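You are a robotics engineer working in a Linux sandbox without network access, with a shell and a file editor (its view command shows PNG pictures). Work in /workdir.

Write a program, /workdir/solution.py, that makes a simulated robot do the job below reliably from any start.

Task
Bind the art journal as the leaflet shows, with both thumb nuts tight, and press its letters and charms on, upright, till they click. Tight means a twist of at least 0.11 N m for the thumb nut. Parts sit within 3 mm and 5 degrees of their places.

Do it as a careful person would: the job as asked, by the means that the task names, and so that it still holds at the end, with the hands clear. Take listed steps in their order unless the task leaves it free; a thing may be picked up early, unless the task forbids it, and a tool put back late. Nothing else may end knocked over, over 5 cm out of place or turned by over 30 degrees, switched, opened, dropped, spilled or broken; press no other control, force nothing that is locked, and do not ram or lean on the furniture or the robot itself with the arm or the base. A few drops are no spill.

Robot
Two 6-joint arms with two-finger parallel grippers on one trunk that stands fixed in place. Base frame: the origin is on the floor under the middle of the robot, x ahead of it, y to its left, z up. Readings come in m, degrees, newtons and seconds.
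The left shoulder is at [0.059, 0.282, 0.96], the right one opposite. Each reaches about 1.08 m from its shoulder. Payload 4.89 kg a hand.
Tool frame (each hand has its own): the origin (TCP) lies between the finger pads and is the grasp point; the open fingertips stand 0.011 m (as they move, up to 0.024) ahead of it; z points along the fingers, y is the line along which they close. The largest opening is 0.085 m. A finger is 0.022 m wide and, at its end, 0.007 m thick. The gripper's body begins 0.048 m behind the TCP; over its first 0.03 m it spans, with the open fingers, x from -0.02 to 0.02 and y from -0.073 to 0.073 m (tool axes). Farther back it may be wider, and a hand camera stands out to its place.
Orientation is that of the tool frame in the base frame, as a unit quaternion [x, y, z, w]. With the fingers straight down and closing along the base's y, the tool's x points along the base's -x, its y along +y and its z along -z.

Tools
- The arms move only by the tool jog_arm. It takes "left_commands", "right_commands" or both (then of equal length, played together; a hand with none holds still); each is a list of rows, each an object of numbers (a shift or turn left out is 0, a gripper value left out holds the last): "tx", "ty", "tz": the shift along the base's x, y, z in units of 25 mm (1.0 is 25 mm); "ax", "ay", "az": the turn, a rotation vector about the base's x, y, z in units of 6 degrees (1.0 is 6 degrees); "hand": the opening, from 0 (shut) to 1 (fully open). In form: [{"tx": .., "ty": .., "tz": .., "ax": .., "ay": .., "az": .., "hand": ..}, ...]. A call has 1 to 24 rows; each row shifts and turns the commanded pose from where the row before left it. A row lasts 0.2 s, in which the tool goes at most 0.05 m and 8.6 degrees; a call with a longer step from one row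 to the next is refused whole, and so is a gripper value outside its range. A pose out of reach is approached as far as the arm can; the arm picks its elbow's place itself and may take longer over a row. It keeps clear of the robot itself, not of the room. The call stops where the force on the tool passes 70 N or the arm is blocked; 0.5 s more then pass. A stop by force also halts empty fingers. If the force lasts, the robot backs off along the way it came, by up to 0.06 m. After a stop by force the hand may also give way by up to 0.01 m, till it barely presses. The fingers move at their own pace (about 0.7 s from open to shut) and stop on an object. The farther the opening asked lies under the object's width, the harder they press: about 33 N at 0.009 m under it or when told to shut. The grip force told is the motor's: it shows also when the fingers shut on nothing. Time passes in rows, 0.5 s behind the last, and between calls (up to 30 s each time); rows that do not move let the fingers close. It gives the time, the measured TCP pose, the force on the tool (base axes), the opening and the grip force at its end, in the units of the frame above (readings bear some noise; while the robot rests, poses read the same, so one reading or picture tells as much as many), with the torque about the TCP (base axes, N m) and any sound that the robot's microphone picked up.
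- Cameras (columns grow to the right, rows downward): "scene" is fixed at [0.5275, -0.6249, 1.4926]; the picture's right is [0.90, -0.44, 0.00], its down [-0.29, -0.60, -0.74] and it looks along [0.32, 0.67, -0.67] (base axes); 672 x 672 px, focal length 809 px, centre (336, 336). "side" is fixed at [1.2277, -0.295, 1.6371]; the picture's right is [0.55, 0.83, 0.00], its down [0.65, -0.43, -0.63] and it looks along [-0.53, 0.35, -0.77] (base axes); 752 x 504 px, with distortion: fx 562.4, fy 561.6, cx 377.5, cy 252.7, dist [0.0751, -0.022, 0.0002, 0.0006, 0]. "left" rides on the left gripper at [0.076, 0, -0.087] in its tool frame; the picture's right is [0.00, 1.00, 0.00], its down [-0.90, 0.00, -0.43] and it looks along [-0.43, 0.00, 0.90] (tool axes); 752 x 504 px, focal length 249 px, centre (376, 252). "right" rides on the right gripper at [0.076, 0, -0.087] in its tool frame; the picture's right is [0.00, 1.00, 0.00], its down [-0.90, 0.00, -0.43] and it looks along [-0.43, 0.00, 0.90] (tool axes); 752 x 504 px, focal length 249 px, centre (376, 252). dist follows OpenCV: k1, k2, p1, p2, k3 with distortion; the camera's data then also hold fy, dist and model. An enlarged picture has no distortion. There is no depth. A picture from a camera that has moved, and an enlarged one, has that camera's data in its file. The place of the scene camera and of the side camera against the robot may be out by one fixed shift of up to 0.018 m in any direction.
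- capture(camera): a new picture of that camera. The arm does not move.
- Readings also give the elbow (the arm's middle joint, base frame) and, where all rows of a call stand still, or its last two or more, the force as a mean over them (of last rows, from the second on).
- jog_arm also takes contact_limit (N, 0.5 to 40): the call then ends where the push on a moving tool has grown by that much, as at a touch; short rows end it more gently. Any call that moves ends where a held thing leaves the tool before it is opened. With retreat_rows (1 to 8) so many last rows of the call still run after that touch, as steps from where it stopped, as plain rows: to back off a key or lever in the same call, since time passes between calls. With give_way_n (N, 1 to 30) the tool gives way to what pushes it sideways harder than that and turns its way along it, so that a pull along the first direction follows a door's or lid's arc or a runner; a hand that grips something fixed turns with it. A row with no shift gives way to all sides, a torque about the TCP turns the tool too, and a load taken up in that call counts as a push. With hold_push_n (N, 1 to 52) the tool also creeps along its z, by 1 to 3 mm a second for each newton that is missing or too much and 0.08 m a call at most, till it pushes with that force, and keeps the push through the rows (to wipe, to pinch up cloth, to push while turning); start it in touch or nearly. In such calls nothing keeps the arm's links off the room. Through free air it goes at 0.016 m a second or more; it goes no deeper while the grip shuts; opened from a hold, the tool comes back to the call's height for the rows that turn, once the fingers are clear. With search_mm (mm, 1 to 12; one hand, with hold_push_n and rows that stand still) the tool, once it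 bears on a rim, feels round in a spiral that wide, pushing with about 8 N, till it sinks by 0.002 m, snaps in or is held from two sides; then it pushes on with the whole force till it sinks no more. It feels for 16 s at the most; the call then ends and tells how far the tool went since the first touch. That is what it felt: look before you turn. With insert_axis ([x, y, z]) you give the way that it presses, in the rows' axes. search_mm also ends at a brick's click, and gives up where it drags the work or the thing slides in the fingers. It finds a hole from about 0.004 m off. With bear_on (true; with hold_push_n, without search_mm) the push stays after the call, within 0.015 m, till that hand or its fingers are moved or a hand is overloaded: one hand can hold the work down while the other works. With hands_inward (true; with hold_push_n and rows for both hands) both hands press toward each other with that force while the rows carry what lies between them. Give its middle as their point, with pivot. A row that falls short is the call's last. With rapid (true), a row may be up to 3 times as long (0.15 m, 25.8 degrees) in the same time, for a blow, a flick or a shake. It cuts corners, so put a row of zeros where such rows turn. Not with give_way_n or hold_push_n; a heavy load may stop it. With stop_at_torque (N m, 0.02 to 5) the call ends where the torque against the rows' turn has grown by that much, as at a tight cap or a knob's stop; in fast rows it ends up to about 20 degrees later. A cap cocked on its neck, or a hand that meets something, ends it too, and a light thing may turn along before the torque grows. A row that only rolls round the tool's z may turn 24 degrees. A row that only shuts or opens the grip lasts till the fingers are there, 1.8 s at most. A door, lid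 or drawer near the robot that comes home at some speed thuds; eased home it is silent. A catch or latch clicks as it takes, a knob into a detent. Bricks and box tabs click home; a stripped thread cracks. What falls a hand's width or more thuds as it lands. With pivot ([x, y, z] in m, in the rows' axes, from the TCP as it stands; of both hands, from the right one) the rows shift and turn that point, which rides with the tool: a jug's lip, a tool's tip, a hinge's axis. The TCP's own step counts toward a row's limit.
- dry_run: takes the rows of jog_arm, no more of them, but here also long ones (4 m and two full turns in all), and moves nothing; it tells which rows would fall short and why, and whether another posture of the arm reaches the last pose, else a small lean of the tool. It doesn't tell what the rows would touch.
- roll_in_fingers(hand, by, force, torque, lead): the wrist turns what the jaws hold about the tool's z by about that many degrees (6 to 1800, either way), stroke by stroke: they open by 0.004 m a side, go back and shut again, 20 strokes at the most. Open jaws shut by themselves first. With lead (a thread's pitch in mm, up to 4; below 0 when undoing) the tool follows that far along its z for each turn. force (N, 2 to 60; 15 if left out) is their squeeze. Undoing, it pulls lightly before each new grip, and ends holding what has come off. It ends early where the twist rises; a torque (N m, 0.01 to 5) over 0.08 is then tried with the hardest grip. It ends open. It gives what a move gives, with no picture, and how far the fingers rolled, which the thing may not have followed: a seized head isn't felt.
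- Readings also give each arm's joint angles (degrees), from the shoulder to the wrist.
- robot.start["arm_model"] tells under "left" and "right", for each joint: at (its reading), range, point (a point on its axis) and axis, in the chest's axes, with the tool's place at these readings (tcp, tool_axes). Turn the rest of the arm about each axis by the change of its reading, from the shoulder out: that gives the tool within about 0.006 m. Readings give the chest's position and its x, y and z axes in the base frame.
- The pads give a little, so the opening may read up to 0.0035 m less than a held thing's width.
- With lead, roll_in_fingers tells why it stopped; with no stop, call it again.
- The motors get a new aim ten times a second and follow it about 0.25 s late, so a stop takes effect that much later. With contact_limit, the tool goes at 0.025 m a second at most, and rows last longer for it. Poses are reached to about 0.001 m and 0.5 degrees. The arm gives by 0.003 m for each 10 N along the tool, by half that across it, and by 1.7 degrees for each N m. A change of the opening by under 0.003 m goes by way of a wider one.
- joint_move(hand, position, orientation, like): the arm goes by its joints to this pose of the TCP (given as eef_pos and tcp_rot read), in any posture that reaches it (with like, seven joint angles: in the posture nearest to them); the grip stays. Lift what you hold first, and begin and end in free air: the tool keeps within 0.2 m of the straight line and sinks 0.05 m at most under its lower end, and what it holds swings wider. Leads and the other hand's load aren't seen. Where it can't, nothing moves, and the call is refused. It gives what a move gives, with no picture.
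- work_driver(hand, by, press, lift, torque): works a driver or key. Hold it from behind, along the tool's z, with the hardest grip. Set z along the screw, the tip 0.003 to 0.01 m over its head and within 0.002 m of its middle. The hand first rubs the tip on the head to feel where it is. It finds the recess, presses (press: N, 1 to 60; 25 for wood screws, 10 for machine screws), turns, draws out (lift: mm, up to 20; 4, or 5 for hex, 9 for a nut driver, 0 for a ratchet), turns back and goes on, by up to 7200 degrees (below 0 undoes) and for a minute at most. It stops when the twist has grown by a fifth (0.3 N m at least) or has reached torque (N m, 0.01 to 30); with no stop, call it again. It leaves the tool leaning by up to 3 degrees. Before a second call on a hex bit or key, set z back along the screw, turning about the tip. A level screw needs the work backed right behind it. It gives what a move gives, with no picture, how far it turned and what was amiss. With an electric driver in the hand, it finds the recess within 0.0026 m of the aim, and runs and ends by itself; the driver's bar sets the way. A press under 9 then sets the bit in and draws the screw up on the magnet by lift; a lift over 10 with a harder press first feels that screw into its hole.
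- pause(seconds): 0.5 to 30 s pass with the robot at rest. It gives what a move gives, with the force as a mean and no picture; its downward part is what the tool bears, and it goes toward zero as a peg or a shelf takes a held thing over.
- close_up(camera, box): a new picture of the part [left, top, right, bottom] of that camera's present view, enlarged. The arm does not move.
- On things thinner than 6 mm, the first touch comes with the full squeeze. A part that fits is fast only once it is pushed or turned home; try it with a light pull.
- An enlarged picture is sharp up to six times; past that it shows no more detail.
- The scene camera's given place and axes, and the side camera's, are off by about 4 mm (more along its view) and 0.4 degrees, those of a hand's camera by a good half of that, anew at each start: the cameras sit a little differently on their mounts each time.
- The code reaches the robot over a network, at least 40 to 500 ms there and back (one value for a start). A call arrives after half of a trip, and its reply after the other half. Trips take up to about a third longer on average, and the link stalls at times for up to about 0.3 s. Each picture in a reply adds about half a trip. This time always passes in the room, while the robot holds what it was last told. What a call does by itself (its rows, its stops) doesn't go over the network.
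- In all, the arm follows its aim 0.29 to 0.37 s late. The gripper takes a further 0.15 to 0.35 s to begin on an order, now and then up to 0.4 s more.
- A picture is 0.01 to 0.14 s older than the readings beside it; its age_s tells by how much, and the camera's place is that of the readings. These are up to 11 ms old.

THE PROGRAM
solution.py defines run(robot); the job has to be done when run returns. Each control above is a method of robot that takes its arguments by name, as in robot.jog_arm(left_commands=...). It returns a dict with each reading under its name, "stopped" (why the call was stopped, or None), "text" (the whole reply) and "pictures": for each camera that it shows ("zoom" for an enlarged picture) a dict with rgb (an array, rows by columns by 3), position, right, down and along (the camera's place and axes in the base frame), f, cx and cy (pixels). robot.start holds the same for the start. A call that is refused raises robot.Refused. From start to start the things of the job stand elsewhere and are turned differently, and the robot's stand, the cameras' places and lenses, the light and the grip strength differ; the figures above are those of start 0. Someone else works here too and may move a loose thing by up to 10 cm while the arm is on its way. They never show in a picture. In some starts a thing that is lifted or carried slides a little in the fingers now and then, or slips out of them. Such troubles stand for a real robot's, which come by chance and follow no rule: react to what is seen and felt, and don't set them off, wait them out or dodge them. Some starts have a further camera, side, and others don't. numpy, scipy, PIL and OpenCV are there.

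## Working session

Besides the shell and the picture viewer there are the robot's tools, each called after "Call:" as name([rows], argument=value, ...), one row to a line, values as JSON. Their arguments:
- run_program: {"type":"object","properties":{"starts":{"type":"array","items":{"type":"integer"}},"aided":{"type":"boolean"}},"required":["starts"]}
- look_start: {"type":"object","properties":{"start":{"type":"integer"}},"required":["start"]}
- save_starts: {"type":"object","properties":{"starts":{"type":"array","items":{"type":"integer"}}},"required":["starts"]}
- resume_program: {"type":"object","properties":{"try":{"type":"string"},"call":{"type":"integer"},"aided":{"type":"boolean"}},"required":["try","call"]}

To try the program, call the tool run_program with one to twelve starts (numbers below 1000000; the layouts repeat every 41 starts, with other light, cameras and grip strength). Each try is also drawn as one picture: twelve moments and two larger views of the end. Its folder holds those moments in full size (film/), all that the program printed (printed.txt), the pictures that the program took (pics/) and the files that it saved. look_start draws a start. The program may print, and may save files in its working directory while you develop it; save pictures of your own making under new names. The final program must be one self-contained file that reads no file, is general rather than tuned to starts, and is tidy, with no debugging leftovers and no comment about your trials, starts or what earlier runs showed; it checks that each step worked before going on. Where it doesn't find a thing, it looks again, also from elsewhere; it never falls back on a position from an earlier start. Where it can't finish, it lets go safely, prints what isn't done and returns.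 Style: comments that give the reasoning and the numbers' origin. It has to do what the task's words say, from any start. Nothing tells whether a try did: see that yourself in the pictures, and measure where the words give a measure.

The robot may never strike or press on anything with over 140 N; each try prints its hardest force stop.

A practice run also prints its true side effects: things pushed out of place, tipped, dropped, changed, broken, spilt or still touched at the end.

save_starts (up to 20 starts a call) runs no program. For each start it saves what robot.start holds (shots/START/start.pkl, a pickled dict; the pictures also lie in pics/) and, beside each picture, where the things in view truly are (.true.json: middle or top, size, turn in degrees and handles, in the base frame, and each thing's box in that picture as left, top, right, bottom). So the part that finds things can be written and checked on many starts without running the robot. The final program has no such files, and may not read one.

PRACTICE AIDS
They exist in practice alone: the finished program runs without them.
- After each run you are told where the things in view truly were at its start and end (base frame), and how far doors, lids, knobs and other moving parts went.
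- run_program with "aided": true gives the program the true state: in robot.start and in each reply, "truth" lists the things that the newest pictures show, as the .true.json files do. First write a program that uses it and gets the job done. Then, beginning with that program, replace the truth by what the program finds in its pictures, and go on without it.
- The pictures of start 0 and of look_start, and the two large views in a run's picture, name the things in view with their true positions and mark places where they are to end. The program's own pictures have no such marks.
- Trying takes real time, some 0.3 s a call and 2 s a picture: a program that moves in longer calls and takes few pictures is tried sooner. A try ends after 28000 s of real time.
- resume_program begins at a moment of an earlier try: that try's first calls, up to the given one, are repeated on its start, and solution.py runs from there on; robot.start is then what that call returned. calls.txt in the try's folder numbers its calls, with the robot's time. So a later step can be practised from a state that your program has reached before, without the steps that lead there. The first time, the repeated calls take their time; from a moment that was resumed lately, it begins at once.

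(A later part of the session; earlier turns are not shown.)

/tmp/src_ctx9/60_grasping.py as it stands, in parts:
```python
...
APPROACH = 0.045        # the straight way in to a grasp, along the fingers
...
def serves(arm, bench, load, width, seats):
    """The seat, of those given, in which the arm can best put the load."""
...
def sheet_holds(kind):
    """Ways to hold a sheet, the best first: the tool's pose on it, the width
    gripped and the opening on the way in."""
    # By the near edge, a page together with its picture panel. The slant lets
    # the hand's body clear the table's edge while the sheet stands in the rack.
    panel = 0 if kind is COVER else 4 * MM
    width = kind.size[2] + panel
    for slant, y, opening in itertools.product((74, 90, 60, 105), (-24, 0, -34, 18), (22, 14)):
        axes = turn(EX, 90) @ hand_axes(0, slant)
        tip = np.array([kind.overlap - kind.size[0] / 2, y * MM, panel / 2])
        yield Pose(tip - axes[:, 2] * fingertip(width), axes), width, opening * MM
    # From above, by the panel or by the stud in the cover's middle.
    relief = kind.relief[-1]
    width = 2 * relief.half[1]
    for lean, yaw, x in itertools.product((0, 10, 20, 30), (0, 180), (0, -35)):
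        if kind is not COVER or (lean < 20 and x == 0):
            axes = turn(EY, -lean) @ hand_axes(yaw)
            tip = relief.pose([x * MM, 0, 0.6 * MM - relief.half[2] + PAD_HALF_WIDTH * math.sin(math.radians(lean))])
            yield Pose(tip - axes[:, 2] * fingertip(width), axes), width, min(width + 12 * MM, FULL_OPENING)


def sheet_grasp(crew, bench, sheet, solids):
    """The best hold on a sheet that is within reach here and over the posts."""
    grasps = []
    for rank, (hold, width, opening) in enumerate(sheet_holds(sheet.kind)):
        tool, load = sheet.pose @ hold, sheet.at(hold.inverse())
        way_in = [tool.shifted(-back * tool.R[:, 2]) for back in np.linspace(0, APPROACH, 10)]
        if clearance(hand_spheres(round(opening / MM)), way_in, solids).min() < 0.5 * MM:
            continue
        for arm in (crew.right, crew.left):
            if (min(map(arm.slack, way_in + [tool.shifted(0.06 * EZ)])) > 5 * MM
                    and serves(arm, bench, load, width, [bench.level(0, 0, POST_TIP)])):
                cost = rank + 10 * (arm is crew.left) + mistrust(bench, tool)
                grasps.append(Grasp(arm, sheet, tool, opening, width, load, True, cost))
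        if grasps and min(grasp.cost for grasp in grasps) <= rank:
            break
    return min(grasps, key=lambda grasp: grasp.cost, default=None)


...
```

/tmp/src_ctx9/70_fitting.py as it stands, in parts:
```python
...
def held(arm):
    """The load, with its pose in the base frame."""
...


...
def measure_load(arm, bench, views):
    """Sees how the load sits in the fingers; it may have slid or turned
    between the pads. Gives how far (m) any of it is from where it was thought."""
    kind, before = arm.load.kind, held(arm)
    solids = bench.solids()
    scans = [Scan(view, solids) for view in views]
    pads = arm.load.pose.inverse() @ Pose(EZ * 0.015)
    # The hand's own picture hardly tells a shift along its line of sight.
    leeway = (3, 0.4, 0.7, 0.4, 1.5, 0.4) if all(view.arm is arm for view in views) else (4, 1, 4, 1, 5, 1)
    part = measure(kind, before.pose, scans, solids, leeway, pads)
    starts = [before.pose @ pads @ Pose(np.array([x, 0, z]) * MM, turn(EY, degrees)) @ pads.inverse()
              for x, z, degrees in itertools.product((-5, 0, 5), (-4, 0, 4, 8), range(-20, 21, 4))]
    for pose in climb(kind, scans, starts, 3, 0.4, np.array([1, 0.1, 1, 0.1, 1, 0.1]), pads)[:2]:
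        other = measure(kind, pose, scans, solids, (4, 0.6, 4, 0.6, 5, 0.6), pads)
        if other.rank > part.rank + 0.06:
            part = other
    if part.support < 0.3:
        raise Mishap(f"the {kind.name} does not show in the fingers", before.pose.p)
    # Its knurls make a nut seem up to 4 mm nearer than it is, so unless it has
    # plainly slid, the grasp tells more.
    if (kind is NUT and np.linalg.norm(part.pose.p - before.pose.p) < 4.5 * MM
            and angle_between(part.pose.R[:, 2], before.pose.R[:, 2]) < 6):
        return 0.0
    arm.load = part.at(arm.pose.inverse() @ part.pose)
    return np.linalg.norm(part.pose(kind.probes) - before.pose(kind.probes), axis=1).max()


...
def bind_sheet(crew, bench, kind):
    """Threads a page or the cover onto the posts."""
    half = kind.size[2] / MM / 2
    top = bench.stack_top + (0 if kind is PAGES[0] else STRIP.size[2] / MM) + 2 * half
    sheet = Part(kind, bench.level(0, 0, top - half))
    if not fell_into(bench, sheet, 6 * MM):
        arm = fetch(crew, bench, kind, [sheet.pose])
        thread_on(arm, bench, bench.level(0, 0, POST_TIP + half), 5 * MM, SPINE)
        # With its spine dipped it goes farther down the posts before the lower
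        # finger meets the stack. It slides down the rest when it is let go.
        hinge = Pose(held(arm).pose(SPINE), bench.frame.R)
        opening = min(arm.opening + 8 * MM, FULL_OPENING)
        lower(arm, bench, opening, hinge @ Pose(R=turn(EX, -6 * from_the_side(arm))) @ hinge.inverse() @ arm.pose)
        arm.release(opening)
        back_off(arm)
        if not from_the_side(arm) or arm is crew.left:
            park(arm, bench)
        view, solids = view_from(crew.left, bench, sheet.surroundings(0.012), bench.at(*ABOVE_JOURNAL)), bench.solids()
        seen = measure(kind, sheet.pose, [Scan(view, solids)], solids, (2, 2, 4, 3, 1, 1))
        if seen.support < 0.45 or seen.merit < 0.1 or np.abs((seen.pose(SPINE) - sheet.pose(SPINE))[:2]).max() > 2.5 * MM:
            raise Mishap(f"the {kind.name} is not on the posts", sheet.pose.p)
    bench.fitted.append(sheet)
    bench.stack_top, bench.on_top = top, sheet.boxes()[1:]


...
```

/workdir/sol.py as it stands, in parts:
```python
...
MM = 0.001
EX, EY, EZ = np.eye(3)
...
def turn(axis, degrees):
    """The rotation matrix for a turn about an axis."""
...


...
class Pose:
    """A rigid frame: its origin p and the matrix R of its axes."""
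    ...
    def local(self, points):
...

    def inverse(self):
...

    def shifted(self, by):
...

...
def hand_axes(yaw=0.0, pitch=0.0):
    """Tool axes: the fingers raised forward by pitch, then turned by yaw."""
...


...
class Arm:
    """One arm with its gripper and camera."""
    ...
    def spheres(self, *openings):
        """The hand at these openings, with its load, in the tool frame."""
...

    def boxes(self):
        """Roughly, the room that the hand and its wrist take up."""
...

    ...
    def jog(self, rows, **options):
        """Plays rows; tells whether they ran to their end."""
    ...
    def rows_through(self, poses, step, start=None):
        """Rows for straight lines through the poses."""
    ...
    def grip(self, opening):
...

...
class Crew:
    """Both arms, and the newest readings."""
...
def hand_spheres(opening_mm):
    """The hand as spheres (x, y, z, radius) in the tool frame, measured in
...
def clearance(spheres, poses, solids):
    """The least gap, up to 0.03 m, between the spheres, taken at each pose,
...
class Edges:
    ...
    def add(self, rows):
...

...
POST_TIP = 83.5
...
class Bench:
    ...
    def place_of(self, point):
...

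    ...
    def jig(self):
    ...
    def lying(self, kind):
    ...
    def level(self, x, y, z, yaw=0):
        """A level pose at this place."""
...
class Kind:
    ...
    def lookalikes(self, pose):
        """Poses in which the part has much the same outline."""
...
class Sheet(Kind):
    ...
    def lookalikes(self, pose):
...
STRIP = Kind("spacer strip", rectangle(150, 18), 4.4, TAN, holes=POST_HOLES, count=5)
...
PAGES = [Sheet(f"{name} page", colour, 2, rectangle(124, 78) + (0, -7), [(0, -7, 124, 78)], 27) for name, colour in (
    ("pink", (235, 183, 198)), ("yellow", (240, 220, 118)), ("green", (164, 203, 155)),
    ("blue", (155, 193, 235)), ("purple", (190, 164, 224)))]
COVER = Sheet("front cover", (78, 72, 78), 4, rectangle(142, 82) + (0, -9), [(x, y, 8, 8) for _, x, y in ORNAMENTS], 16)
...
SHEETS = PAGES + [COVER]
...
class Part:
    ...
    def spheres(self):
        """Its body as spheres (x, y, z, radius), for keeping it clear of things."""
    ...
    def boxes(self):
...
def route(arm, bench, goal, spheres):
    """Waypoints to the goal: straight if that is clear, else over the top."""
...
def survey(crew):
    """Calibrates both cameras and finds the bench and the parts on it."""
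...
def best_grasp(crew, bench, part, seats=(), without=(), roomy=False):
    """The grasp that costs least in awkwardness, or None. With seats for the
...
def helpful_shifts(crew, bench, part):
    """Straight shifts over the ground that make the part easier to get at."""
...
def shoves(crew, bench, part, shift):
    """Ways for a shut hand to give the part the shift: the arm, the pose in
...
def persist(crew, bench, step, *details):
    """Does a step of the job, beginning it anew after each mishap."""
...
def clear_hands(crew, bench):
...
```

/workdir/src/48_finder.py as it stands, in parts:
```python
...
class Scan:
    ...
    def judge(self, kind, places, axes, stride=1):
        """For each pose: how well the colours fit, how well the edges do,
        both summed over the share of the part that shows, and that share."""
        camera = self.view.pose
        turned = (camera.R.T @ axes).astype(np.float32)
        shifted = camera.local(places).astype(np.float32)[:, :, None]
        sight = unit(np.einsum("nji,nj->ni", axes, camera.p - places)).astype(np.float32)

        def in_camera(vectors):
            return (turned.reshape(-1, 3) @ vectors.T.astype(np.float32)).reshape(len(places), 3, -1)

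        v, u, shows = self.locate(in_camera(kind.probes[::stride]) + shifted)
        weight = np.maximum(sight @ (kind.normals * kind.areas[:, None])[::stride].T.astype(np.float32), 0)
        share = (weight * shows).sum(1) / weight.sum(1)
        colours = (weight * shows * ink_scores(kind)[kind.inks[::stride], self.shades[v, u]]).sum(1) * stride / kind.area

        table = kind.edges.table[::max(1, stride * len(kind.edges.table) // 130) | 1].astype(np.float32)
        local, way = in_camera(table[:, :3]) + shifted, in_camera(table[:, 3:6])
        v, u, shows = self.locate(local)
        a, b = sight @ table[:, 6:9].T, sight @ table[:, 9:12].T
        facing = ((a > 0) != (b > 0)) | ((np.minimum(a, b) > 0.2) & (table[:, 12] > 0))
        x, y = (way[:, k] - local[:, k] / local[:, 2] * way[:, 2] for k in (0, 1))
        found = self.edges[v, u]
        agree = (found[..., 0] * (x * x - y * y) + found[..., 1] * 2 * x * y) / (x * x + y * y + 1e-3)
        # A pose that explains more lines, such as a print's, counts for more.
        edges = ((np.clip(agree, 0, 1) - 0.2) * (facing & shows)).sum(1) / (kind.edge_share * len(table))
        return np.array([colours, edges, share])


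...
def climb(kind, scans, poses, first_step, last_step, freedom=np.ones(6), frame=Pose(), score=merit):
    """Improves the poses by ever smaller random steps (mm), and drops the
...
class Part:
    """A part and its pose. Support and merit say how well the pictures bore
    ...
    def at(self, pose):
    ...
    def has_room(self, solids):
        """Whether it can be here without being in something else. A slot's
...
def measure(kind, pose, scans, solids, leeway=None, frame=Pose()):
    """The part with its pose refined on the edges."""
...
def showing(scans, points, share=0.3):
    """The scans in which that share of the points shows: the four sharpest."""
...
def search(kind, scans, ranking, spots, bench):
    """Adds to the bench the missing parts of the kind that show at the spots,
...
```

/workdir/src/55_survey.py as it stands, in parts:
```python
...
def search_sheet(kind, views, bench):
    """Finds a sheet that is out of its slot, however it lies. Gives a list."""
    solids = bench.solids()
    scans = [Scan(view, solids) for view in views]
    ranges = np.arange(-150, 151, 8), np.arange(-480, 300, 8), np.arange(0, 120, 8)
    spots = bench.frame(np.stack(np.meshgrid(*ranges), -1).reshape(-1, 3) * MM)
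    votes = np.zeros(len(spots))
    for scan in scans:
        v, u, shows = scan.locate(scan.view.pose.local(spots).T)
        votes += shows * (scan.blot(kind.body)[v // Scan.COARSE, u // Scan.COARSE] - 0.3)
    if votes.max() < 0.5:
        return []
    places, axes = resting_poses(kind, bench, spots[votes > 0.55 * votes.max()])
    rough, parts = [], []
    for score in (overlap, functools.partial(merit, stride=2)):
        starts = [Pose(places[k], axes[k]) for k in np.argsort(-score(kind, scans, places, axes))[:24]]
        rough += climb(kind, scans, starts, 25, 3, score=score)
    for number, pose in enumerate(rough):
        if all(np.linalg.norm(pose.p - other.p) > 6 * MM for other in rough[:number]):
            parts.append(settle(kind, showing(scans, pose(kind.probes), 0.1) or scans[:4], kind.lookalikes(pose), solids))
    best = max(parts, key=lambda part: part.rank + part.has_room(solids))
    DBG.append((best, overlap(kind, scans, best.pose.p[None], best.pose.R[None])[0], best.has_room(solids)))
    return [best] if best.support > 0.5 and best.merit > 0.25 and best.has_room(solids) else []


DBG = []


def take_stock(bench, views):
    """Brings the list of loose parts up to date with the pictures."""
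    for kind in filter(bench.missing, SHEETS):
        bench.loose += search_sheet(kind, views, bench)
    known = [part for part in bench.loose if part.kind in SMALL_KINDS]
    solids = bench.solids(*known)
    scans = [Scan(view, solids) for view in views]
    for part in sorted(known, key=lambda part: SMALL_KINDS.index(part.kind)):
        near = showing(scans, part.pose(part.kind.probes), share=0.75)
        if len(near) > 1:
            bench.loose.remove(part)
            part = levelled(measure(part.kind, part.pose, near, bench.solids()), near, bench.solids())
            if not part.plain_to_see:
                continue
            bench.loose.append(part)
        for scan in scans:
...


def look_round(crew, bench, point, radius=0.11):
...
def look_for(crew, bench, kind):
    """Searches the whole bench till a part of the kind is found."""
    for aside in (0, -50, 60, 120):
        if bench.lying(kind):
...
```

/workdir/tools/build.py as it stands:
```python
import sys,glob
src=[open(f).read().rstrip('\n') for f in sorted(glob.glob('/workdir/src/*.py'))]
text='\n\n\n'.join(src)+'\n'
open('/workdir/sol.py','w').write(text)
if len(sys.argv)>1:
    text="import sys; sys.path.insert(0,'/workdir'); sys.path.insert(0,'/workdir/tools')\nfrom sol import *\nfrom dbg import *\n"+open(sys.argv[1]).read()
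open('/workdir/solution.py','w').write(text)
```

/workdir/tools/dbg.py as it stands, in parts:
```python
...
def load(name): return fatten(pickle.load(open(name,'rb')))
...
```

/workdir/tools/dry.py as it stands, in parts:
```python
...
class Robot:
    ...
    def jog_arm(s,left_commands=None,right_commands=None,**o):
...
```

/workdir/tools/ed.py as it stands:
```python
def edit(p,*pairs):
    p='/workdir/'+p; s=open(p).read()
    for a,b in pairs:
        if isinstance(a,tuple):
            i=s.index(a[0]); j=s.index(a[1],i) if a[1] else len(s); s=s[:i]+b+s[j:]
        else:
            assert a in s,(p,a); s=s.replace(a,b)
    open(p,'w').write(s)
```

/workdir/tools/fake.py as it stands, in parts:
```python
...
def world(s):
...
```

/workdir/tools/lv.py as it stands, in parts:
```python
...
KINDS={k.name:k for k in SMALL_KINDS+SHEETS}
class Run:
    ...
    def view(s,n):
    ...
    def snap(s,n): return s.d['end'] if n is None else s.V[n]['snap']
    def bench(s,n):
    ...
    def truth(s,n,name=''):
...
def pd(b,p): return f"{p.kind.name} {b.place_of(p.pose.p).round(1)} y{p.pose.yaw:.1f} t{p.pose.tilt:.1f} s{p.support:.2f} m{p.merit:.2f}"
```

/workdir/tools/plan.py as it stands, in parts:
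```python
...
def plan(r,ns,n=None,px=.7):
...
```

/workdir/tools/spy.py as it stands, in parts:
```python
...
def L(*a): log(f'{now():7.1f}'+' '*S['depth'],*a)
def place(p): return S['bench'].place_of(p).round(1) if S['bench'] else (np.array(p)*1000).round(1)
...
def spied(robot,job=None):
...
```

```bash
cd /workdir; python3 - <<'E'
import sys; sys.path.insert(0,'tools')
from ed import edit
edit('src/55_survey.py',(('    best = max(parts, key=lambda part: part.rank + part.has_room(solids))','def take_stock'),
'''    best = max(parts, key=lambda part: part.rank + part.has_room(solids))
    # Its back looks the same either way round; most likely it has turned little.
    near = showing(scans, best.pose(kind.probes), 0.1) or scans[:4]
    best = max((measure(kind, pose, near, solids) for pose in kind.lookalikes(best.pose)),
               key=lambda part: part.rank + 0.04 * part.pose.R[0, 0])
    return [best] if best.support > 0.5 and best.merit > 0.25 and best.has_room(solids) else []


'''),
 ('''    """Searches the whole bench till a part of the kind is found."""
''','''    """Searches the whole bench till a part of the kind is found; for a sheet,
    first along the way from the rack to the jig."""
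    for y in (-200, -20, -350) if kind in SHEETS else ():
        if not bench.lying(kind):
            look_round(crew, bench, bench.at(-30, y, 0))
'''))
edit('src/48_finder.py',('x, y = (way[:, k] - local[:, k] / local[:, 2] * way[:, 2] for k in (0, 1))','x, y = (way[:, k] - local[:, k] / np.maximum(local[:, 2], MM) * way[:, 2] for k in (0, 1))'))
edit('src/70_fitting.py',(('    starts = [before.pose @ pads @ Pose(np.array([x, 0, z])','    if part.support < 0.3:'),
'''    for spread in (1, 2, 4):
        starts = [before.pose @ pads @ Pose(np.array([x, 0, z]) * spread * MM, turn(EY, degrees)) @ pads.inverse()
                  for x, z, degrees in itertools.product(range(-8, 9, 4), range(-4, 9, 4), range(-20 * spread, 21 * spread, 4))]
        for pose in climb(kind, scans, starts, 3 * spread, 0.4, np.array([1, 0.1, 1, 0.1, 1, 0.1]), pads)[:2]:
            other = measure(kind, pose, scans, solids, (4, 0.6, 4, 0.6, 5, 0.6), pads)
            if other.rank > part.rank + 0.06:
                part = other
        # Only a large part can have slid far and still be held.
        if part.support > 0.6 or not kind.long:
            break
'''))
E
sed -i '/sol.DBG/d; s/\[.FOUND.+/[pd(b,p)+/' tools/sh.py
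cat > tools/ml.py <<'E'
"""offline in-hand fit"""
import sys,re,time; sys.path.insert(0,'/workdir/tools')
from lv import *
class A:
    pass
def fit(r,ns):
    sn=r.snap(ns[-1]); b=r.bench(ns[-1]); (who,(kn,pose)),=sn['loads'].items(); a=A(); vs=[r.view(n) for n in ns]
    v=vs[-1]; a.pose=v.hands[0 if v.arm==who else 1][0]; a.load=Part(KINDS[kn],pose)
    for v in vs:
        if v.arm==who: v.arm=a
    t=time.process_time()
    try: m=measure_load(a,b,vs)
    except Mishap as e: return f'MISHAP {e}'
    tr=r.truth(ns[0],kn); p=held(a)
    return f'{pd(b,p)} moved {m*1000:.1f} in{(a.load.pose.p*1000).round(1)} {time.process_time()-t:.1f}s'+(f' err{(b.place_of(p.pose.p)-min((x[1] for x in tr),key=lambda c:np.linalg.norm(b.place_of(p.pose.p)-c))).round(1)}' if tr else '')
if __name__=='__main__':
    if len(sys.argv)==1:
        for name,ns in (('022_start25',[60]),('022_start129',[28]),('022_start136',[23])): print(fit(Run(name),ns))
    for name in sys.argv[1:]:
        r=Run(name)
        for line in open(f'/workdir/runs/{name}/log.txt'):
            m=re.search(r' load (\[[\d, ]*\]) moved (\S+).*? ((?:\w+ page|front cover|spacer strip|spine bar) .*? m\S+)',line)
            if m: print(m.group(1),m.group(2),m.group(3)[-24:],'|',fit(r,eval(m.group(1))))
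E
python3 tools/build.py exp/full.py; export OMP_NUM_THREADS=1; (python3 tools/ml.py; python3 tools/sh.py 022_start36|cut -c1-120) > /tmp/o1 & (python3 tools/ml.py 022_start25 022_start24) >/tmp/o2; wait; cat /tmp/o1 /tmp/o2
```

```text
front cover [-5.  20.7 90.2] y-0.2 t0.5 s0.92 m0.53 moved 22.9 in[29.8 -0.2 87.9] 0.5s err[ 0.1 -0.2 -2.6]
yellow page [-29.2   1.1  92.3] y9.9 t0.6 s0.30 m0.18 moved 38.9 in[18.8 -1.8 51.5] 0.6s
pink page [13.  -1.6 89.2] y1.3 t3.1 s0.36 m0.31 moved 17.5 in[ 3.5 -4.6 90.5] 0.6s
start36 2 4.4s ['pink page [   0.5 -248.6   53.6] y-0.1 t91.3 s0.80 m0.45 err -1.0'] 
start36 2 4.8s ['yellow page [   0.8 -338.8   53.3] y-0.2 t91.3 s0.86 m0.48 err -1.0 rot 1'] 
start36 2 4.4s ['green page [ 1.000e-01 -1.588e+02  5.400e+01] y0.1 t91.2 s0.72 m0.35 err -1.0 rot 1'] 
start36 2 5.4s ['blue page [   0.9 -383.8   53.3] y-0.2 t91.3 s0.87 m0.37 err -1.0 rot 0'] 
start36 2 3.4s ['purple page [   0.6 -293.7   53.4] y-0.2 t91.3 s0.80 m0.42 err -1.0 rot 1'] 
start36 2 4.3s ['front cover [   0.4 -204.7   53.8] y-0.1 t89.9 s0.73 m0.33 err 1.8 rot 0'] 
[31] 1.4 4] y0.4 t0.4 s0.78 m0.50 | pink page [-0.3  1.2 89.4] y0.4 t0.4 s0.78 m0.53 moved 1.4 in[10.2 -2.5 77.1] 0.5s
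[34] 1.2 ] y-0.3 t0.3 s0.89 m0.55 | spacer strip [-1.1 44.1 92.6] y-0.3 t0.3 s0.89 m0.55 moved 1.2 in[ 0.5  0.1 19.9] 0.3s err[-0.   0.2 -1.2]
[35] 0.6 4] y0.1 t0.3 s0.89 m0.50 | spacer strip [ 0.1 44.  46.4] y0.1 t0.3 s0.89 m0.51 moved 0.6 in[ 0.5  0.2 20. ] 0.3s err[ 0.2  0.1 -1.4]
[36] 0.9 ] y-0.2 t0.1 s0.86 m0.58 | yellow page [ 0.6 -1.2 90.4] y-0.2 t0.1 s0.86 m0.50 moved 0.9 in[ 9.1 -2.6 76.5] 0.4s
[39] 0.8 ] y-0.0 t0.5 s0.85 m0.50 | spacer strip [-1.  43.1 92.4] y-0.0 t0.5 s0.85 m0.52 moved 0.8 in[ 0.7  0.1 20.7] 0.3s err[ 0.1  0.2 -0.4]
[40] 4.6 ] y-0.3 t2.2 s0.79 m0.53 | spacer strip [-0.9 43.5 54.8] y-0.3 t2.6 s0.79 m0.52 moved 4.7 in[ 1.9  0.3 18.6] 0.3s err[-0.8  0.6  2. ]
[41] 0.9 ] y-0.6 t0.2 s0.79 m0.47 | green page [ 0.2 -0.1 90.3] y-0.6 t0.2 s0.79 m0.46 moved 0.9 in[10.8 -2.5 77.3] 0.5s
[44] 0.4 2] y0.1 t0.2 s0.93 m0.53 | spacer strip [ 0.9 44.9 92.2] y0.1 t0.2 s0.93 m0.53 moved 0.4 in[-17.1   0.1  21.2] 0.5s err[-0.  -0.  -0.6]
[45] 0.8 ] y-0.4 t0.5 s0.92 m0.46 | spacer strip [ 0.3 43.9 58.3] y-0.3 t0.9 s0.95 m0.50 moved 0.6 in[-17.1   0.2  21.5] 0.4s err[ 0.4  0.  -1.5]
[46] 18.9 4] y7.3 t0.5 s0.82 m0.49 | blue page [-3.1  7.3 89.4] y7.3 t0.5 s0.82 m0.51 moved 18.9 in[18.2 -2.8 76.1] 0.4s
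[49] 0.7 ] y-0.1 t0.3 s0.82 m0.52 | spacer strip [ 0.1 43.9 91.4] y-0.2 t0.3 s0.82 m0.52 moved 0.7 in[-18.1   0.2  20.6] 0.4s err[ 0.2  0.  -0.4]
[50] 0.6 ] y-0.2 t0.4 s0.92 m0.45 | spacer strip [ 0.1 44.  63.7] y-0.2 t0.4 s0.92 m0.46 moved 0.5 in[-18.2   0.2  20.9] 0.3s err[ 0.2  0.1 -1.1]
[51] 6.2 3] y2.1 t0.5 s0.81 m0.55 | purple page [-0.4  1.4 89.1] y2.1 t0.6 s0.81 m0.50 moved 6.2 in[12.8 -2.9 77.2] 0.3s
[58] 0.4 5] y0.1 t0.4 s0.94 m0.49 | spacer strip [-0.  44.5 91.5] y0.1 t0.4 s0.94 m0.49 moved 0.4 in[-0.1  0.1 22.8] 0.3s err[ 0.1  0.6 -0.3]
[59] 0.7  ] y0.1 t0.5 s0.89 m0.45 | spacer strip [ 0.1 44.2 69. ] y0.1 t0.5 s0.89 m0.47 moved 0.7 in[-0.1  0.2 23. ] 0.3s err[ 0.2  0.3 -0.8]
[30] 0.5 ] y-0.1 t0.2 s0.82 m0.34 | pink page [-0.3 -0.3 90.6] y-0.1 t0.2 s0.82 m0.45 moved 0.5 in[10.8 -2.  77. ] 0.4s
[33] 1.2 3] y0.2 t0.4 s0.89 m0.55 | spacer strip [-0.5 43.8 92.3] y0.2 t0.4 s0.88 m0.55 moved 1.2 in[-18.1   0.   22.8] 0.4s err[ 0.3 -0.3 -1. ]
[34] 0.5 9] y0.2 t0.2 s0.84 m0.46 | spacer strip [-0.5 44.3 43.9] y0.2 t0.2 s0.84 m0.46 moved 0.5 in[-18.1   0.1  23. ] 0.3s err[ 0.3  0.2 -0.4]
[35] 6.1 1] y2.2 t0.5 s0.85 m0.47 | yellow page [-1.1  1.3 90.1] y2.2 t0.5 s0.85 m0.46 moved 6.1 in[13.  -2.3 76.5] 0.4s
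[38] 0.6 ] y-0.1 t0.4 s0.93 m0.51 | spacer strip [-1.1 44.2 90.3] y-0.1 t0.4 s0.92 m0.52 moved 0.6 in[ 0.2  0.  20.1] 0.5s err[-0.3  0.1  0. ]
[39] 0.4 ] y-0.0 t0.1 s0.74 m0.50 | spacer strip [ 0.3 44.4 53.6] y-0.0 t0.1 s0.72 m0.51 moved 0.4 in[ 0.3 -0.1 20.2] 0.4s err[0.1 0.3 0.3]
[40] 12.5 6] y4.4 t0.7 s0.81 m0.40 | green page [-0.9  4.3 90.6] y4.4 t0.6 s0.81 m0.45 moved 12.5 in[15.1 -2.4 77.7] 0.5s
[47] 0.7  y179.6 t0.1 s0.87 m0.52 | spacer strip [ 0.6 43.7 91.9] y179.6 t0.1 s0.87 m0.53 moved 0.7 in[-18.4   0.   23.2] 0.3s err[ 0.4 -0.4 -1.4]
[48] 0.3 y-179.9 t0.1 s0.91 m0.48 | spacer strip [ 0.  44.  57.1] y-179.9 t0.1 s0.91 m0.47 moved 0.3 in[-18.4   0.1  23.1] 0.3s err[-0.2 -0.1 -1.2]
[49] 1.0 3] y0.2 t0.6 s0.84 m0.42 | blue page [-0.3 -0.  90.3] y0.2 t0.6 s0.84 m0.50 moved 1.0 in[10.2 -1.8 76.2] 0.4s
[52] 0.4  y179.6 t0.4 s0.88 m0.55 | spacer strip [ 1.1 44.4 90.5] y179.6 t0.4 s0.87 m0.57 moved 0.4 in[-0.7  0.1 20.1] 0.3s err[-0.1  0.3 -0.8]
[53] 0.3 y-179.9 t0.2 s0.88 m0.50 | spacer strip [-0.6 44.6 66. ] y-179.9 t0.2 s0.89 m0.50 moved 0.3 in[-0.7  0.2 20.3] 0.4s err[ 0.2  0.5 -0.3]
[54] 2.0 9] y0.4 t0.2 s0.83 m0.50 | purple page [-1.1  0.7 90.9] y0.4 t0.2 s0.82 m0.47 moved 2.0 in[10.9 -2.5 76.6] 0.3s
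[69] 1.2  ] y0.1 t0.6 s0.91 m0.49 | spacer strip [ 0.5 43.7 92.1] y0.1 t0.6 s0.90 m0.48 moved 1.3 in[18.  -0.1 21.6] 0.3s err[0.3 0.6 0.8]
[70] 2.7 ] y-0.0 t1.8 s0.89 m0.56 | spacer strip [ 0.2 43.5 69.4] y0.0 t0.3 s0.86 m0.54 moved 1.0 in[17.8 -0.  22.2] 0.3s err[ 0.  -0.6  0.1]
[71] 1.1 ] y-0.4 t0.2 s0.85 m0.52 | front cover [ 0.2 -0.2 90.5] y-0.4 t0.2 s0.84 m0.55 moved 1.1 in[ 6.9 -0.7 87. ] 0.3s err[ 0.  -0.3 -1.8]
[74] 1.0 ] y-0.1 t0.4 s0.85 m0.55 | spine bar [ 0.3 44.  92.8] y-0.1 t0.4 s0.87 m0.54 moved 1.0 in[ 0.1 -0.3 18. ] 0.3s err[ 0.1 -0.1 -0.5]
[75] 1.8 ] y-0.2 t1.0 s0.83 m0.52 | spine bar [ 0.8 44.4 79. ] y-0.2 t1.0 s0.83 m0.51 moved 1.9 in[ 0.1 -0.2 18. ] 0.4s err[ 0.6 -0.7 -0.3]
```

```bash
cd /workdir; cat runs/021*/log.txt runs/022_start{24,25,29,36}/log.txt | grep " load \[" | python3 -c "
import sys,re,collections
D=collections.defaultdict(list)
for l in sys.stdin:
    m=re.search(r'\] (\w+ \w+) \[.* s(\d\.\d+) m(\S+)',l); D[m.group(1).split()[-1] if 'page' in m.group(1) else m.group(1)].append(float(m.group(2)))
for k,v in D.items(): print(k,len(v),sorted(v)[:8])
"; cat runs/021*/log.txt runs/022_start{24,25,29,36}/log.txt | grep " sheet [0-9]" | python3 -c "
import sys,re,collections
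D=collections.defaultdict(list)
for l in sys.stdin:
    m=re.search(r'sheet \d+ (\w+ \w+) \[.* s(\d\.\d+) m(\S+)',l); D[m.group(1)].append((float(m.group(2)),float(m.group(3))))
for k,v in D.items(): print(k,len(v),sorted(v)[:4],min(x[1] for x in v))
"; grep MISHAP runs/022_start{24,29}/log.txt | cut -c1-130
```

```text
page 36 [0.77, 0.78, 0.79, 0.79, 0.8, 0.8, 0.81, 0.81]
spacer strip 75 [0.71, 0.72, 0.74, 0.75, 0.75, 0.76, 0.77, 0.78]
front cover 6 [0.85, 0.92, 0.93, 0.93, 0.94, 0.95]
spine bar 15 [0.81, 0.83, 0.83, 0.85, 0.87, 0.89, 0.89, 0.92]
thumb nut 37 [0.67, 0.67, 0.69, 0.7, 0.71, 0.71, 0.71, 0.71]
letter D 8 [0.68, 0.7, 0.73, 0.79, 0.81, 0.91, 0.91, 0.95]
letter A 5 [0.52, 0.57, 0.79, 0.95, 0.96]
books charm 4 [0.84, 0.87, 0.89, 0.9]
heart charm 5 [0.41, 0.5, 0.68, 0.72, 0.76]
bear charm 4 [0.59, 0.62, 0.62, 0.68]
pink page 8 [(0.72, 0.46), (0.8, 0.14), (0.81, 0.06), (0.81, 0.16)] 0.06
yellow page 7 [(0.83, 0.5), (0.84, 0.56), (0.85, 0.45), (0.85, 0.51)] 0.41
green page 7 [(0.79, 0.5), (0.84, 0.44), (0.85, 0.36), (0.85, 0.4)] 0.36
blue page 7 [(0.73, 0.49), (0.78, 0.43), (0.81, 0.45), (0.82, 0.37)] 0.3
purple page 7 [(0.79, 0.53), (0.81, 0.49), (0.83, 0.49), (0.85, 0.52)] 0.36
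front cover 6 [(0.67, 0.43), (0.8, 0.5), (0.94, 0.39), (0.95, 0.44)] 0.39
letter D 8 [(0.81, 0.45), (0.81, 0.48), (0.84, 0.48), (0.84, 0.51)] 0.43
letter A 4 [(0.84, 0.5), (0.87, 0.5), (0.89, 0.5), (0.91, 0.53)] 0.5
books charm 4 [(0.82, 0.5), (0.83, 0.52), (0.85, 0.5), (0.86, 0.54)] 0.5
heart charm 4 [(0.61, 0.46), (0.76, 0.55), (0.8, 0.55), (0.8, 0.56)] 0.46
bear charm 4 [(0.73, 0.52), (0.74, 0.48), (0.74, 0.49), (0.75, 0.46)] 0.46
runs/022_start24/log.txt:  303.3  MISHAP the spacer strip slipped out of the fingers [ 58.3 202.9 115.4] view 42 l p[ 40.7 208.2 1
runs/022_start24/log.txt:  453.1  MISHAP the fingers do not get round the spacer strip [101.1 419.   -2.3] view 56 l p[112.5 417.4
runs/022_start24/log.txt:  806.6  MISHAP the thumb nut is not where it was seen [-121.2   84.5    2.1] view 96 l p[-161.6   93.8  
runs/022_start24/log.txt:  828.1  MISHAP the fingers do not get round the thumb nut [-121.1   84.3    0. ] view 100 l p[-108.2   8
```

```bash
cd /workdir; python3 - <<'E'
import sys; sys.path.insert(0,'tools')
from ed import edit
edit('src/70_fitting.py',('if part.support < 0.3:','if part.support < (0.45 if kind.long else 0.3):'),
 ('seen.support < 0.45 or seen.merit < 0.1 or','seen.support < 0.45 or'))
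E
cat > exp/drops2.py <<'E'
import spy, os, sol
def run(robot):
    n=int(os.getcwd().split('start')[-1]); rnd=np.random.default_rng(n); done=set(); ho=sol.hover_over; mv=Arm.move; plan={}
    for k in SHEETS: plan[k]=(rnd.choice([.02,.05,.08,.11,.11,.15,.3]),rnd.choice([0,-.3,-.6]),rnd.uniform(-.15,.15))
    def drop(arm,rows):
        spy.L('INJECT',arm.load.kind.name,plan[arm.load.kind],'at',spy.place(held(arm).pose.p)); done.add(arm.load.kind)
        rows=[dict(r) for r in rows]+[{}]*0; rows[0]['hand']=.2
        arm.robot.jog_arm(**{arm.name+'_commands':rows+[{}]},give_way_n=30); arm.robot.jog_arm(**{arm.name+'_commands':[{'tz':1},{'tz':1}]},give_way_n=30)
        arm.grip(0)
    def move(arm,*poses,**k):
        if arm.load and arm.load.kind in SHEETS and arm.load.kind not in done and k.get('step')==0.025 and plan[arm.load.kind][0]<.12:
            h,vx,vy=plan[arm.load.kind]; mv(arm,arm.pose.shifted(max(.001,h-.02)*EZ),step=.025)
            drop(arm,[{'tx':vx,'ty':vy,'tz':.5}]*3)
        return mv(arm,*poses,**k)
    def hover_over(arm,bench,mouth,depth,closely):
        k=arm.load.kind
        if k in SHEETS and k not in done:
            goal=mouth.shifted(6*MM*EZ)@arm.load.pose.inverse(); rows=arm.rows_through(route(arm,bench,goal,arm.spheres()),.04); m=round(plan[k][0]*len(rows))-1
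            if m>0: arm.jog(rows[:m],give_way_n=30)
            drop(arm,rows[m:m+3])
        return ho(arm,bench,mouth,depth,closely)
    sol.hover_over=hover_over; Arm.move=move
    def job(robot):
        crew=Crew(robot); bench=sol.survey(crew)
        for k in SHEETS:
            try: sol.persist(crew,bench,sol.bind_sheet,k); spy.L('RESULT ok',k.name); bench.stack_top-=.4*(k is not PAGES[0])
            except Trouble as t:
                spy.L('RESULT FAIL',k.name,t); print('FAIL',k.name,t); sol.clear_hands(crew,bench)
                if not bench.lying(k): bench.fitted.append(Part(k,Pose()))
                if k is PAGES[0]: bench.stack_top-=4.4
                bench.on_top=bench.on_top
    spy.spied(robot,job)
E
grep -n "exp" tools/build.py | head; python3 tools/build.py exp/drops2.py; cat solution.py | head -12
```

```text
import sys; sys.path.insert(0,'/workdir'); sys.path.insert(0,'/workdir/tools')
from sol import *
from dbg import *
import spy, os, sol
def run(robot):
    n=int(os.getcwd().split('start')[-1]); rnd=np.random.default_rng(n); done=set(); ho=sol.hover_over; mv=Arm.move; plan={}
    for k in SHEETS: plan[k]=(rnd.choice([.02,.05,.08,.11,.11,.15,.3]),rnd.choice([0,-.3,-.6]),rnd.uniform(-.15,.15))
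    def drop(arm,rows):
        spy.L('INJECT',arm.load.kind.name,plan[arm.load.kind],'at',spy.place(held(arm).pose.p)); done.add(arm.load.kind)
        rows=[dict(r) for r in rows]+[{}]*0; rows[0]['hand']=.2
        arm.robot.jog_arm(**{arm.name+'_commands':rows+[{}]},give_way_n=30); arm.robot.jog_arm(**{arm.name+'_commands':[{'tz':1},{'tz':1}]},give_way_n=30)
        arm.grip(0)
```

```bash
cd /workdir; sed -n 1,40p tools/dry.py; sed -n 1,30p tools/fake.py
```

```text
"""kinematic dry run of the whole job with perception stubbed out"""
import sys,time,traceback; sys.path[:0]=['/workdir','/workdir/tools']
import sol, fake, truth, numpy as np
from sol import *
class Robot:
    class Refused(Exception): pass
    def __init__(s,n):
        s.start=dict(truth.start(n%41)); s.r=dict(s.start); s.width={'left':0,'right':0}; s.calls=0; s.spun=0; s.log=[]
    def jog_arm(s,left_commands=None,right_commands=None,**o):
        name='left' if left_commands else 'right'; r=s.r=dict(s.r); r['heard']=None; r['stopped']=None; s.calls+=1
        p=np.array(r[name+'_eef_pos'],float); R=Rotation.from_quat(r[name+'_tcp_rot']).as_matrix(); arm=getattr(s.crew,name)
        for row in left_commands or right_commands:
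            d=np.array([row.get(k,0) for k in('tx','ty','tz')])*.025; w=np.array([row.get(k,0) for k in('ax','ay','az')])*6
            roll=np.linalg.norm(w)>0 and abs(unit(w)@R[:,2])>.9995
            if np.linalg.norm(d)>.05 or np.linalg.norm(w)>(24 if roll else 8.6): raise AssertionError(f'refused {d} {w}')
            if 'contact_limit' in o and s.floor is not None and d[2]<0 and (p+d)[2]<s.floor: p[2]=s.floor; r['stopped']='touch'; break
            p=p+d; R=cv2.Rodrigues(np.radians(w))[0]@R; r['time_s']+=.2 if 'contact_limit' not in o else max(.2,np.linalg.norm(d)/.025)
            if arm.slack(Pose(p,R))<0: s.log.append(f'short {name} {arm.slack(Pose(p,R)):.3f} at {s.bench.place_of(p).round()}')
            if 'hand' in row:
                assert 0<=row['hand']<=1,row; r[name+'_gripper_width']=max(row['hand']*.085,s.width[name] if row['hand']==0 else 0)
            if 'stop_at_torque' in o:
                s.spun-=w[2]
                if s.spun>2000: r['stopped']='torque'; break
        r[name+'_wrist_torque']=[0,0,.3*(s.spun>2000)]
        if 'hold_push_n' in o: r['heard']='snap'
        r['time_s']+=.8; r[name+'_eef_pos']=p; r[name+'_tcp_rot']=Rotation.from_matrix(R).as_quat()
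        return r
    floor=None
orig={k:getattr(sol,k) for k in('pick_up','pat','screw_nut','set_down','slide','free_places','tighten','persist')}
def dry(n,world=None,verbose=False):
    rb=Robot(n); c=rb.crew=Crew(rb); b=rb.bench=(world or fake.world(n)[1]); notes=[]
    for a in (c.left,c.right): rb.r[a.name+'_eef_pos']=[.48,.45*a.side,1.06]
    c.readings=rb.r
    Arm.look=lambda s,p:type('V',(),dict(arm=s))()
    sol.confirm=lambda a,b,p:p; sol.measure_load=lambda *a:0; sol.take_stock=lambda *a:None; sol.Scan=lambda *a:None
    sol.measure=lambda k,p,*a,**kw:Part(k,p); sol.fit_edges=lambda e,p,*a:Fit(p,1)
    def pick(b,g):
        rb.width[g.arm.name]=g.width; 
        if verbose: print(' ',fake.pdesc(b,g.part),fake.desc(b,g))
        if not g.direct: notes.append('restage '+g.part.kind.name)
import sys,time,os,pickle; sys.path[:0]=['/workdir','/workdir/tools']
from sol import *; from dbg import *; import truth, sol
class R:
    def __init__(s,st): s.start=st
def crew(s): return Crew(R(truth.start(s%41)))
KINDS={k.name:k for k in SMALL_KINDS+SHEETS}
def world(s):
    f=f'/tmp/w{s}.pkl'
    if not os.path.exists(f):
        V=load(f'/workdir/runs/014_start{s}/V.pkl'); b=Bench(V['frame']); read_rack(b,V['rack']); take_stock(b,V['survey'])
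        pickle.dump((b.frame,[(p.kind.name,p.pose,p.support,p.merit) for p in b.loose]),open(f,'wb'))
        print(s,'missing',[k.name for k in SMALL_KINDS if b.missing(k)],[pdesc(b,p) for p in b.loose[6:] if p.support<.62])
    fr,parts=pickle.load(open(f,'rb')); b=Bench(fr); b.rack_unseen=False; b.loose=[Part(KINDS[n],*r) for n,*r in parts]
    return crew(s),b
def seats(b,k):
    if k.long: return [b.level(0,44,76,y) for y in (0,180)]
    if k is NUT: return [b.level(40,44,89.5,y) for y in range(0,360,30)]
    return [b.level(x,y,73) for kk,x,y in ORNAMENTS if kk is k][:1]
def desc(b,g):
    if g is None: return 'NONE'
    l,y=lean_and_yaw(g.tool.R)
    return f"{g.arm.name[0]} {'D' if g.direct else 'restage'} c{g.cost:.0f} yaw{y:.0f} lean{np.degrees(np.linalg.norm(l)):.0f} o{g.opening*1000:.0f} in{(g.load.pose.p*1000).round(1)}"
def pdesc(b,p): return f"{p.kind.name} {b.place_of(p.pose.p).round(1)} y{p.pose.yaw:.0f} t{p.pose.tilt:.0f} s{p.support:.2f} m{p.merit:.2f}"
```

```bash
cd /workdir; cat > tools/fall.py <<'E'
import sys,time; sys.path[:0]=['/workdir','/workdir/tools']
import fake,sol
from sol import *
def on_edge(b,x,y,z,roll,yaw=0,spin=0):
    R=b.frame.R@turn(EZ,yaw)@turn(EX,roll)@turn(EZ,spin); h=np.abs(R[2])@np.array([.15,.108,.002])/2
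    up=R@turn(EZ,-spin)@EY; up=up*np.sign(up[2] if abs(up[2])>1e-6 else 1)
    return Pose(b.at(x,y,z)+up*(54 if spin%180==0 else 75)*MM+EZ*.001,R)
for n in map(int,sys.argv[1:]):
    for k in (PAGES[0],PAGES[3],COVER):
        c,b=fake.world(n); i=SHEETS.index(k); y0=b.place_of(b.lying(k)[0].pose.p)[1]
        b.loose=[p for p in b.loose if p.kind not in SHEETS[:i+1] and (p.kind is not STRIP or i<3)]; b.stack_top=34+6.4*i
        cases={'slot-55':on_edge(b,-55,y0,0,-91),'slot+25':on_edge(b,25,y0,0,-91),'slot90':on_edge(b,-40,y0,0,-91,spin=90),'slot-90':on_edge(b,-40,y0,0,-91,spin=-90)}
        if k is PAGES[0]:
            cases.update({'leanA':on_edge(b,-20,y0+22,0,-102),'leanB':on_edge(b,-20,y0-22,0,-78),'leanC':on_edge(b,-20,y0+12,0,-107),'leanD':on_edge(b,-20,y0-12,0,-73),'leanE':on_edge(b,10,y0+30,0,-60)})
        else:
            cases.update({'fenceUp':on_edge(b,-20,y0-10,0,-50),'fenceDn':on_edge(b,-20,y0+10,0,-130),'flatUp':on_edge(b,-20,y0-54,24,0),'flatDn':on_edge(b,-20,y0-54,28,180),'flatDn0':on_edge(b,10,y0-54,28,180,20)})
        if k is COVER: cases.update({'matUp':on_edge(b,-20,-145,0,19),'matDn':on_edge(b,-20,-145,0,199),'matUp2':on_edge(b,0,-65,0,-15),'matDn2':on_edge(b,0,-65,0,165),'matDn3':on_edge(b,0,-65,0,165,30)})
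        out=[]
        for name,pose in cases.items():
            p=Part(k,pose); b.loose.append(p); g=best_grasp(c,b,p); s=f'{g.arm.name[0]}{g.cost:.0f}' if g else 'NONE'
            if not g:
                t=time.time(); ch=next(((sh,*sv) for sh in helpful_shifts(c,b,p) for sv in shoves(c,b,p,sh)),None)
                s+=f'(slide {(b.frame.R.T@ch[0]*1000).round()[:2]} {ch[-1]})' if ch else '!!'
            out.append(f'{name}:{s}'); b.loose.remove(p)
        print(n,round(b.frame.p[0],2),k.name[:5],' '.join(out),flush=True)
E
export OMP_NUM_THREADS=1; python3 tools/fall.py 0 1 >/tmp/o1 & python3 tools/fall.py 4 5 > /tmp/o2; wait; cat /tmp/o1 /tmp/o2
```

```text
0 0.81 pink  slot-55:r0 slot+25:NONE(slide [-20.  -0.] False) slot90:r0 slot-90:NONE!! leanA:r0 leanB:r4 leanC:NONE(slide [-20.  -0.] False) leanD:r7 leanE:r0
0 0.81 blue  slot-55:r0 slot+25:r0 slot90:r0 slot-90:NONE!! fenceUp:r0 fenceDn:r0 flatUp:r32 flatDn:NONE(slide [-20.  -0.] False) flatDn0:NONE(slide [ 25. -25.] False)
0 0.81 front slot-55:NONE!! slot+25:NONE!! slot90:NONE(slide [-71. -71.] False) slot-90:NONE(slide [-71. -71.] False) fenceUp:r32 fenceDn:NONE!! flatUp:r32 flatDn:NONE!! flatDn0:NONE!! matUp:r32 matDn:NONE!! matUp2:r32 matDn2:NONE!! matDn3:NONE!!
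1 0.76 pink  slot-55:r0 slot+25:NONE(slide [-20.  -0.] False) slot90:r0 slot-90:NONE!! leanA:r0 leanB:r4 leanC:r20 leanD:r7 leanE:r0
1 0.76 blue  slot-55:r0 slot+25:r0 slot90:r0 slot-90:NONE!! fenceUp:r0 fenceDn:r0 flatUp:r32 flatDn:NONE(slide [-20.  -0.] False) flatDn0:NONE(slide [ 42. -42.] False)
1 0.76 front slot-55:NONE!! slot+25:NONE!! slot90:NONE(slide [-71. -71.] False) slot-90:NONE(slide [-71. -71.] False) fenceUp:r32 fenceDn:NONE!! flatUp:r32 flatDn:NONE!! flatDn0:NONE!! matUp:r32 matDn:NONE!! matUp2:r32 matDn2:NONE!! matDn3:NONE!!
4 0.71 pink  slot-55:r0 slot+25:NONE(slide [-20.  -0.] False) slot90:r0 slot-90:NONE!! leanA:r0 leanB:r4 leanC:l41 leanD:r7 leanE:r0
4 0.71 blue  slot-55:l10 slot+25:r0 slot90:r0 slot-90:NONE!! fenceUp:r16 fenceDn:r0 flatUp:r32 flatDn:NONE(slide [-20.  -0.] False) flatDn0:NONE(slide [ 106. -106.] False)
4 0.71 front slot-55:NONE!! slot+25:NONE!! slot90:NONE(slide [-71. -71.] False) slot-90:NONE(slide [-71. -71.] False) fenceUp:r32 fenceDn:NONE!! flatUp:r32 flatDn:NONE!! flatDn0:NONE!! matUp:r32 matDn:NONE!! matUp2:r32 matDn2:NONE!! matDn3:NONE!!
5 0.86 pink  slot-55:r0 slot+25:NONE(slide [-20.  -0.] False) slot90:r2 slot-90:NONE!! leanA:r0 leanB:r4 leanC:NONE(slide [-20.  -0.] False) leanD:r7 leanE:r0
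5 0.86 blue  slot-55:r0 slot+25:r0 slot90:r2 slot-90:NONE!! fenceUp:r0 fenceDn:r0 flatUp:r33 flatDn:NONE(slide [-20.  -0.] False) flatDn0:NONE(slide [-20.  -0.] False)
5 0.86 front slot-55:NONE!! slot+25:NONE!! slot90:NONE!! slot-90:NONE!! fenceUp:r34 fenceDn:NONE!! flatUp:r34 flatDn:NONE!! flatDn0:NONE!! matUp:r34 matDn:NONE!! matUp2:r34 matDn2:NONE!! matDn3:NONE!!
```

```bash
cd /workdir; python3 - <<'E'
import sys; sys.path.insert(0,'tools')
from ed import edit
edit('src/60_grasping.py',
 ('''    for slant, y, opening in itertools.product((74, 90, 60, 105), (-24, 0, -34, 18), (22, 14)):
        axes = turn(EX, 90) @ hand_axes(0, slant)
''','''    for roll, slant, y, opening in itertools.product((0, 180), (74, 90, 60, 105, 45), (-24, 0, -34, 18), (22, 14)):
        axes = turn(EX, 90) @ hand_axes(0, slant) @ turn(EZ, roll)
'''),
 ('''        way_in = [tool.shifted(-back * tool.R[:, 2]) for back in np.linspace(0, APPROACH, 10)]
        if clearance(hand_spheres(round(opening / MM)), way_in, solids).min() < 0.5 * MM:
            continue
''','''        way_in = [tool.shifted(-back * tool.R[:, 2]) for back in np.linspace(0, APPROACH, 10)]
        if (clearance(hand_spheres(round(opening / MM)), way_in, solids).min() < 0.5 * MM
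                or clearance(hand_spheres(0), [seat @ hold], others)[0] < 0.01):
            continue
'''),
 ('''    grasps = []
    for rank, (hold''','''    grasps, seat = [], bench.level(0, 0, POST_TIP)
    others = [part.boxes()[0] for part in bench.loose if part is not sheet]
    for rank, (hold'''),
 ('serves(arm, bench, load, width, [bench.level(0, 0, POST_TIP)])','serves(arm, bench, load, width, [seat])'),
 ('cost = rank + 10 * (arm is crew.left)','cost = 0.4 * rank + 10 * (arm is crew.left)'),
 ('for grasp in grasps) <= rank:','for grasp in grasps) <= 0.4 * rank:'))
E
sed -i 's/b.stack_top=34+6.4\*i/b.stack_top=34+(2+6.4*(i-1) if i else 0); b.on_top=(Part(PAGES[0],b.level(0,0,b.stack_top-1)).boxes()[1:]+Part(STRIP,b.level(0,44,b.stack_top+2.2)).boxes()) if i else []/' tools/fall.py
python3 tools/build.py exp/drops2.py; export OMP_NUM_THREADS=1; python3 tools/fall.py 0 1 >/tmp/o1 & python3 tools/fall.py 4 5 > /tmp/o2; wait; cat /tmp/o1 /tmp/o2
```

```text
0 0.81 pink  slot-55:r0 slot+25:NONE(slide [-20.  -0.] False) slot90:r0 slot-90:NONE!! leanA:r0 leanB:r2 leanC:NONE(slide [-20.  -0.] False) leanD:r3 leanE:r0
0 0.81 blue  slot-55:r0 slot+25:r0 slot90:r0 slot-90:NONE!! fenceUp:r0 fenceDn:r0 flatUp:r32 flatDn:NONE(slide [-20.  -0.] False) flatDn0:NONE(slide [-35.  -0.] False)
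0 0.81 front slot-55:r0 slot+25:r0 slot90:r1 slot-90:NONE(slide [-71. -71.] False) fenceUp:r0 fenceDn:r0 flatUp:r32 flatDn:NONE(slide [-14.  14.] False) flatDn0:NONE(slide [-14.  14.] False) matUp:r32 matDn:NONE(slide [-14.  14.] False) matUp2:r32 matDn2:NONE!! matDn3:NONE(slide [-14. -14.] False)
1 0.76 pink  slot-55:r0 slot+25:NONE(slide [-20.  -0.] False) slot90:r0 slot-90:NONE!! leanA:r0 leanB:r2 leanC:r8 leanD:r3 leanE:r0
1 0.76 blue  slot-55:r0 slot+25:r0 slot90:r0 slot-90:NONE!! fenceUp:r0 fenceDn:r0 flatUp:r32 flatDn:NONE(slide [-20.  -0.] False) flatDn0:NONE(slide [ 42. -42.] False)
1 0.76 front slot-55:r0 slot+25:r0 slot90:r0 slot-90:NONE(slide [-71. -71.] False) fenceUp:r0 fenceDn:r0 flatUp:r32 flatDn:NONE(slide [-14.  14.] False) flatDn0:NONE(slide [-14.  14.] False) matUp:r32 matDn:NONE(slide [-20.  -0.] True) matUp2:r32 matDn2:NONE(slide [-60.  -0.] True) matDn3:NONE!!
4 0.71 pink  slot-55:r0 slot+25:NONE(slide [-20.  -0.] False) slot90:r0 slot-90:NONE!! leanA:r0 leanB:r2 leanC:l22 leanD:r3 leanE:r0
4 0.71 blue  slot-55:r6 slot+25:r0 slot90:r0 slot-90:NONE!! fenceUp:r6 fenceDn:r0 flatUp:r32 flatDn:NONE(slide [-20.  -0.] False) flatDn0:NONE(slide [ 106. -106.] False)
4 0.71 front slot-55:r0 slot+25:r0 slot90:r0 slot-90:NONE(slide [-71. -71.] False) fenceUp:r6 fenceDn:r0 flatUp:r32 flatDn:NONE(slide [-14.  14.] False) flatDn0:NONE(slide [-14.  14.] False) matUp:r32 matDn:NONE(slide [-14.  14.] False) matUp2:r32 matDn2:NONE(slide [-60.  -0.] True) matDn3:NONE!!
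5 0.86 pink  slot-55:r0 slot+25:NONE(slide [-20.  -0.] False) slot90:r1 slot-90:NONE!! leanA:r0 leanB:r2 leanC:NONE(slide [-20.  -0.] False) leanD:r3 leanE:r0
5 0.86 blue  slot-55:r0 slot+25:r0 slot90:r1 slot-90:NONE!! fenceUp:r0 fenceDn:r0 flatUp:r32 flatDn:NONE(slide [-20.  -0.] False) flatDn0:NONE(slide [-20.  -0.] False)
5 0.86 front slot-55:r0 slot+25:r0 slot90:r2 slot-90:NONE!! fenceUp:r0 fenceDn:r0 flatUp:r33 flatDn:NONE(slide [-14.  14.] False) flatDn0:NONE(slide [-14.  14.] False) matUp:r33 matDn:NONE(slide [-14.  14.] False) matUp2:r33 matDn2:NONE!! matDn3:NONE(slide [ 14. -14.] False)
```

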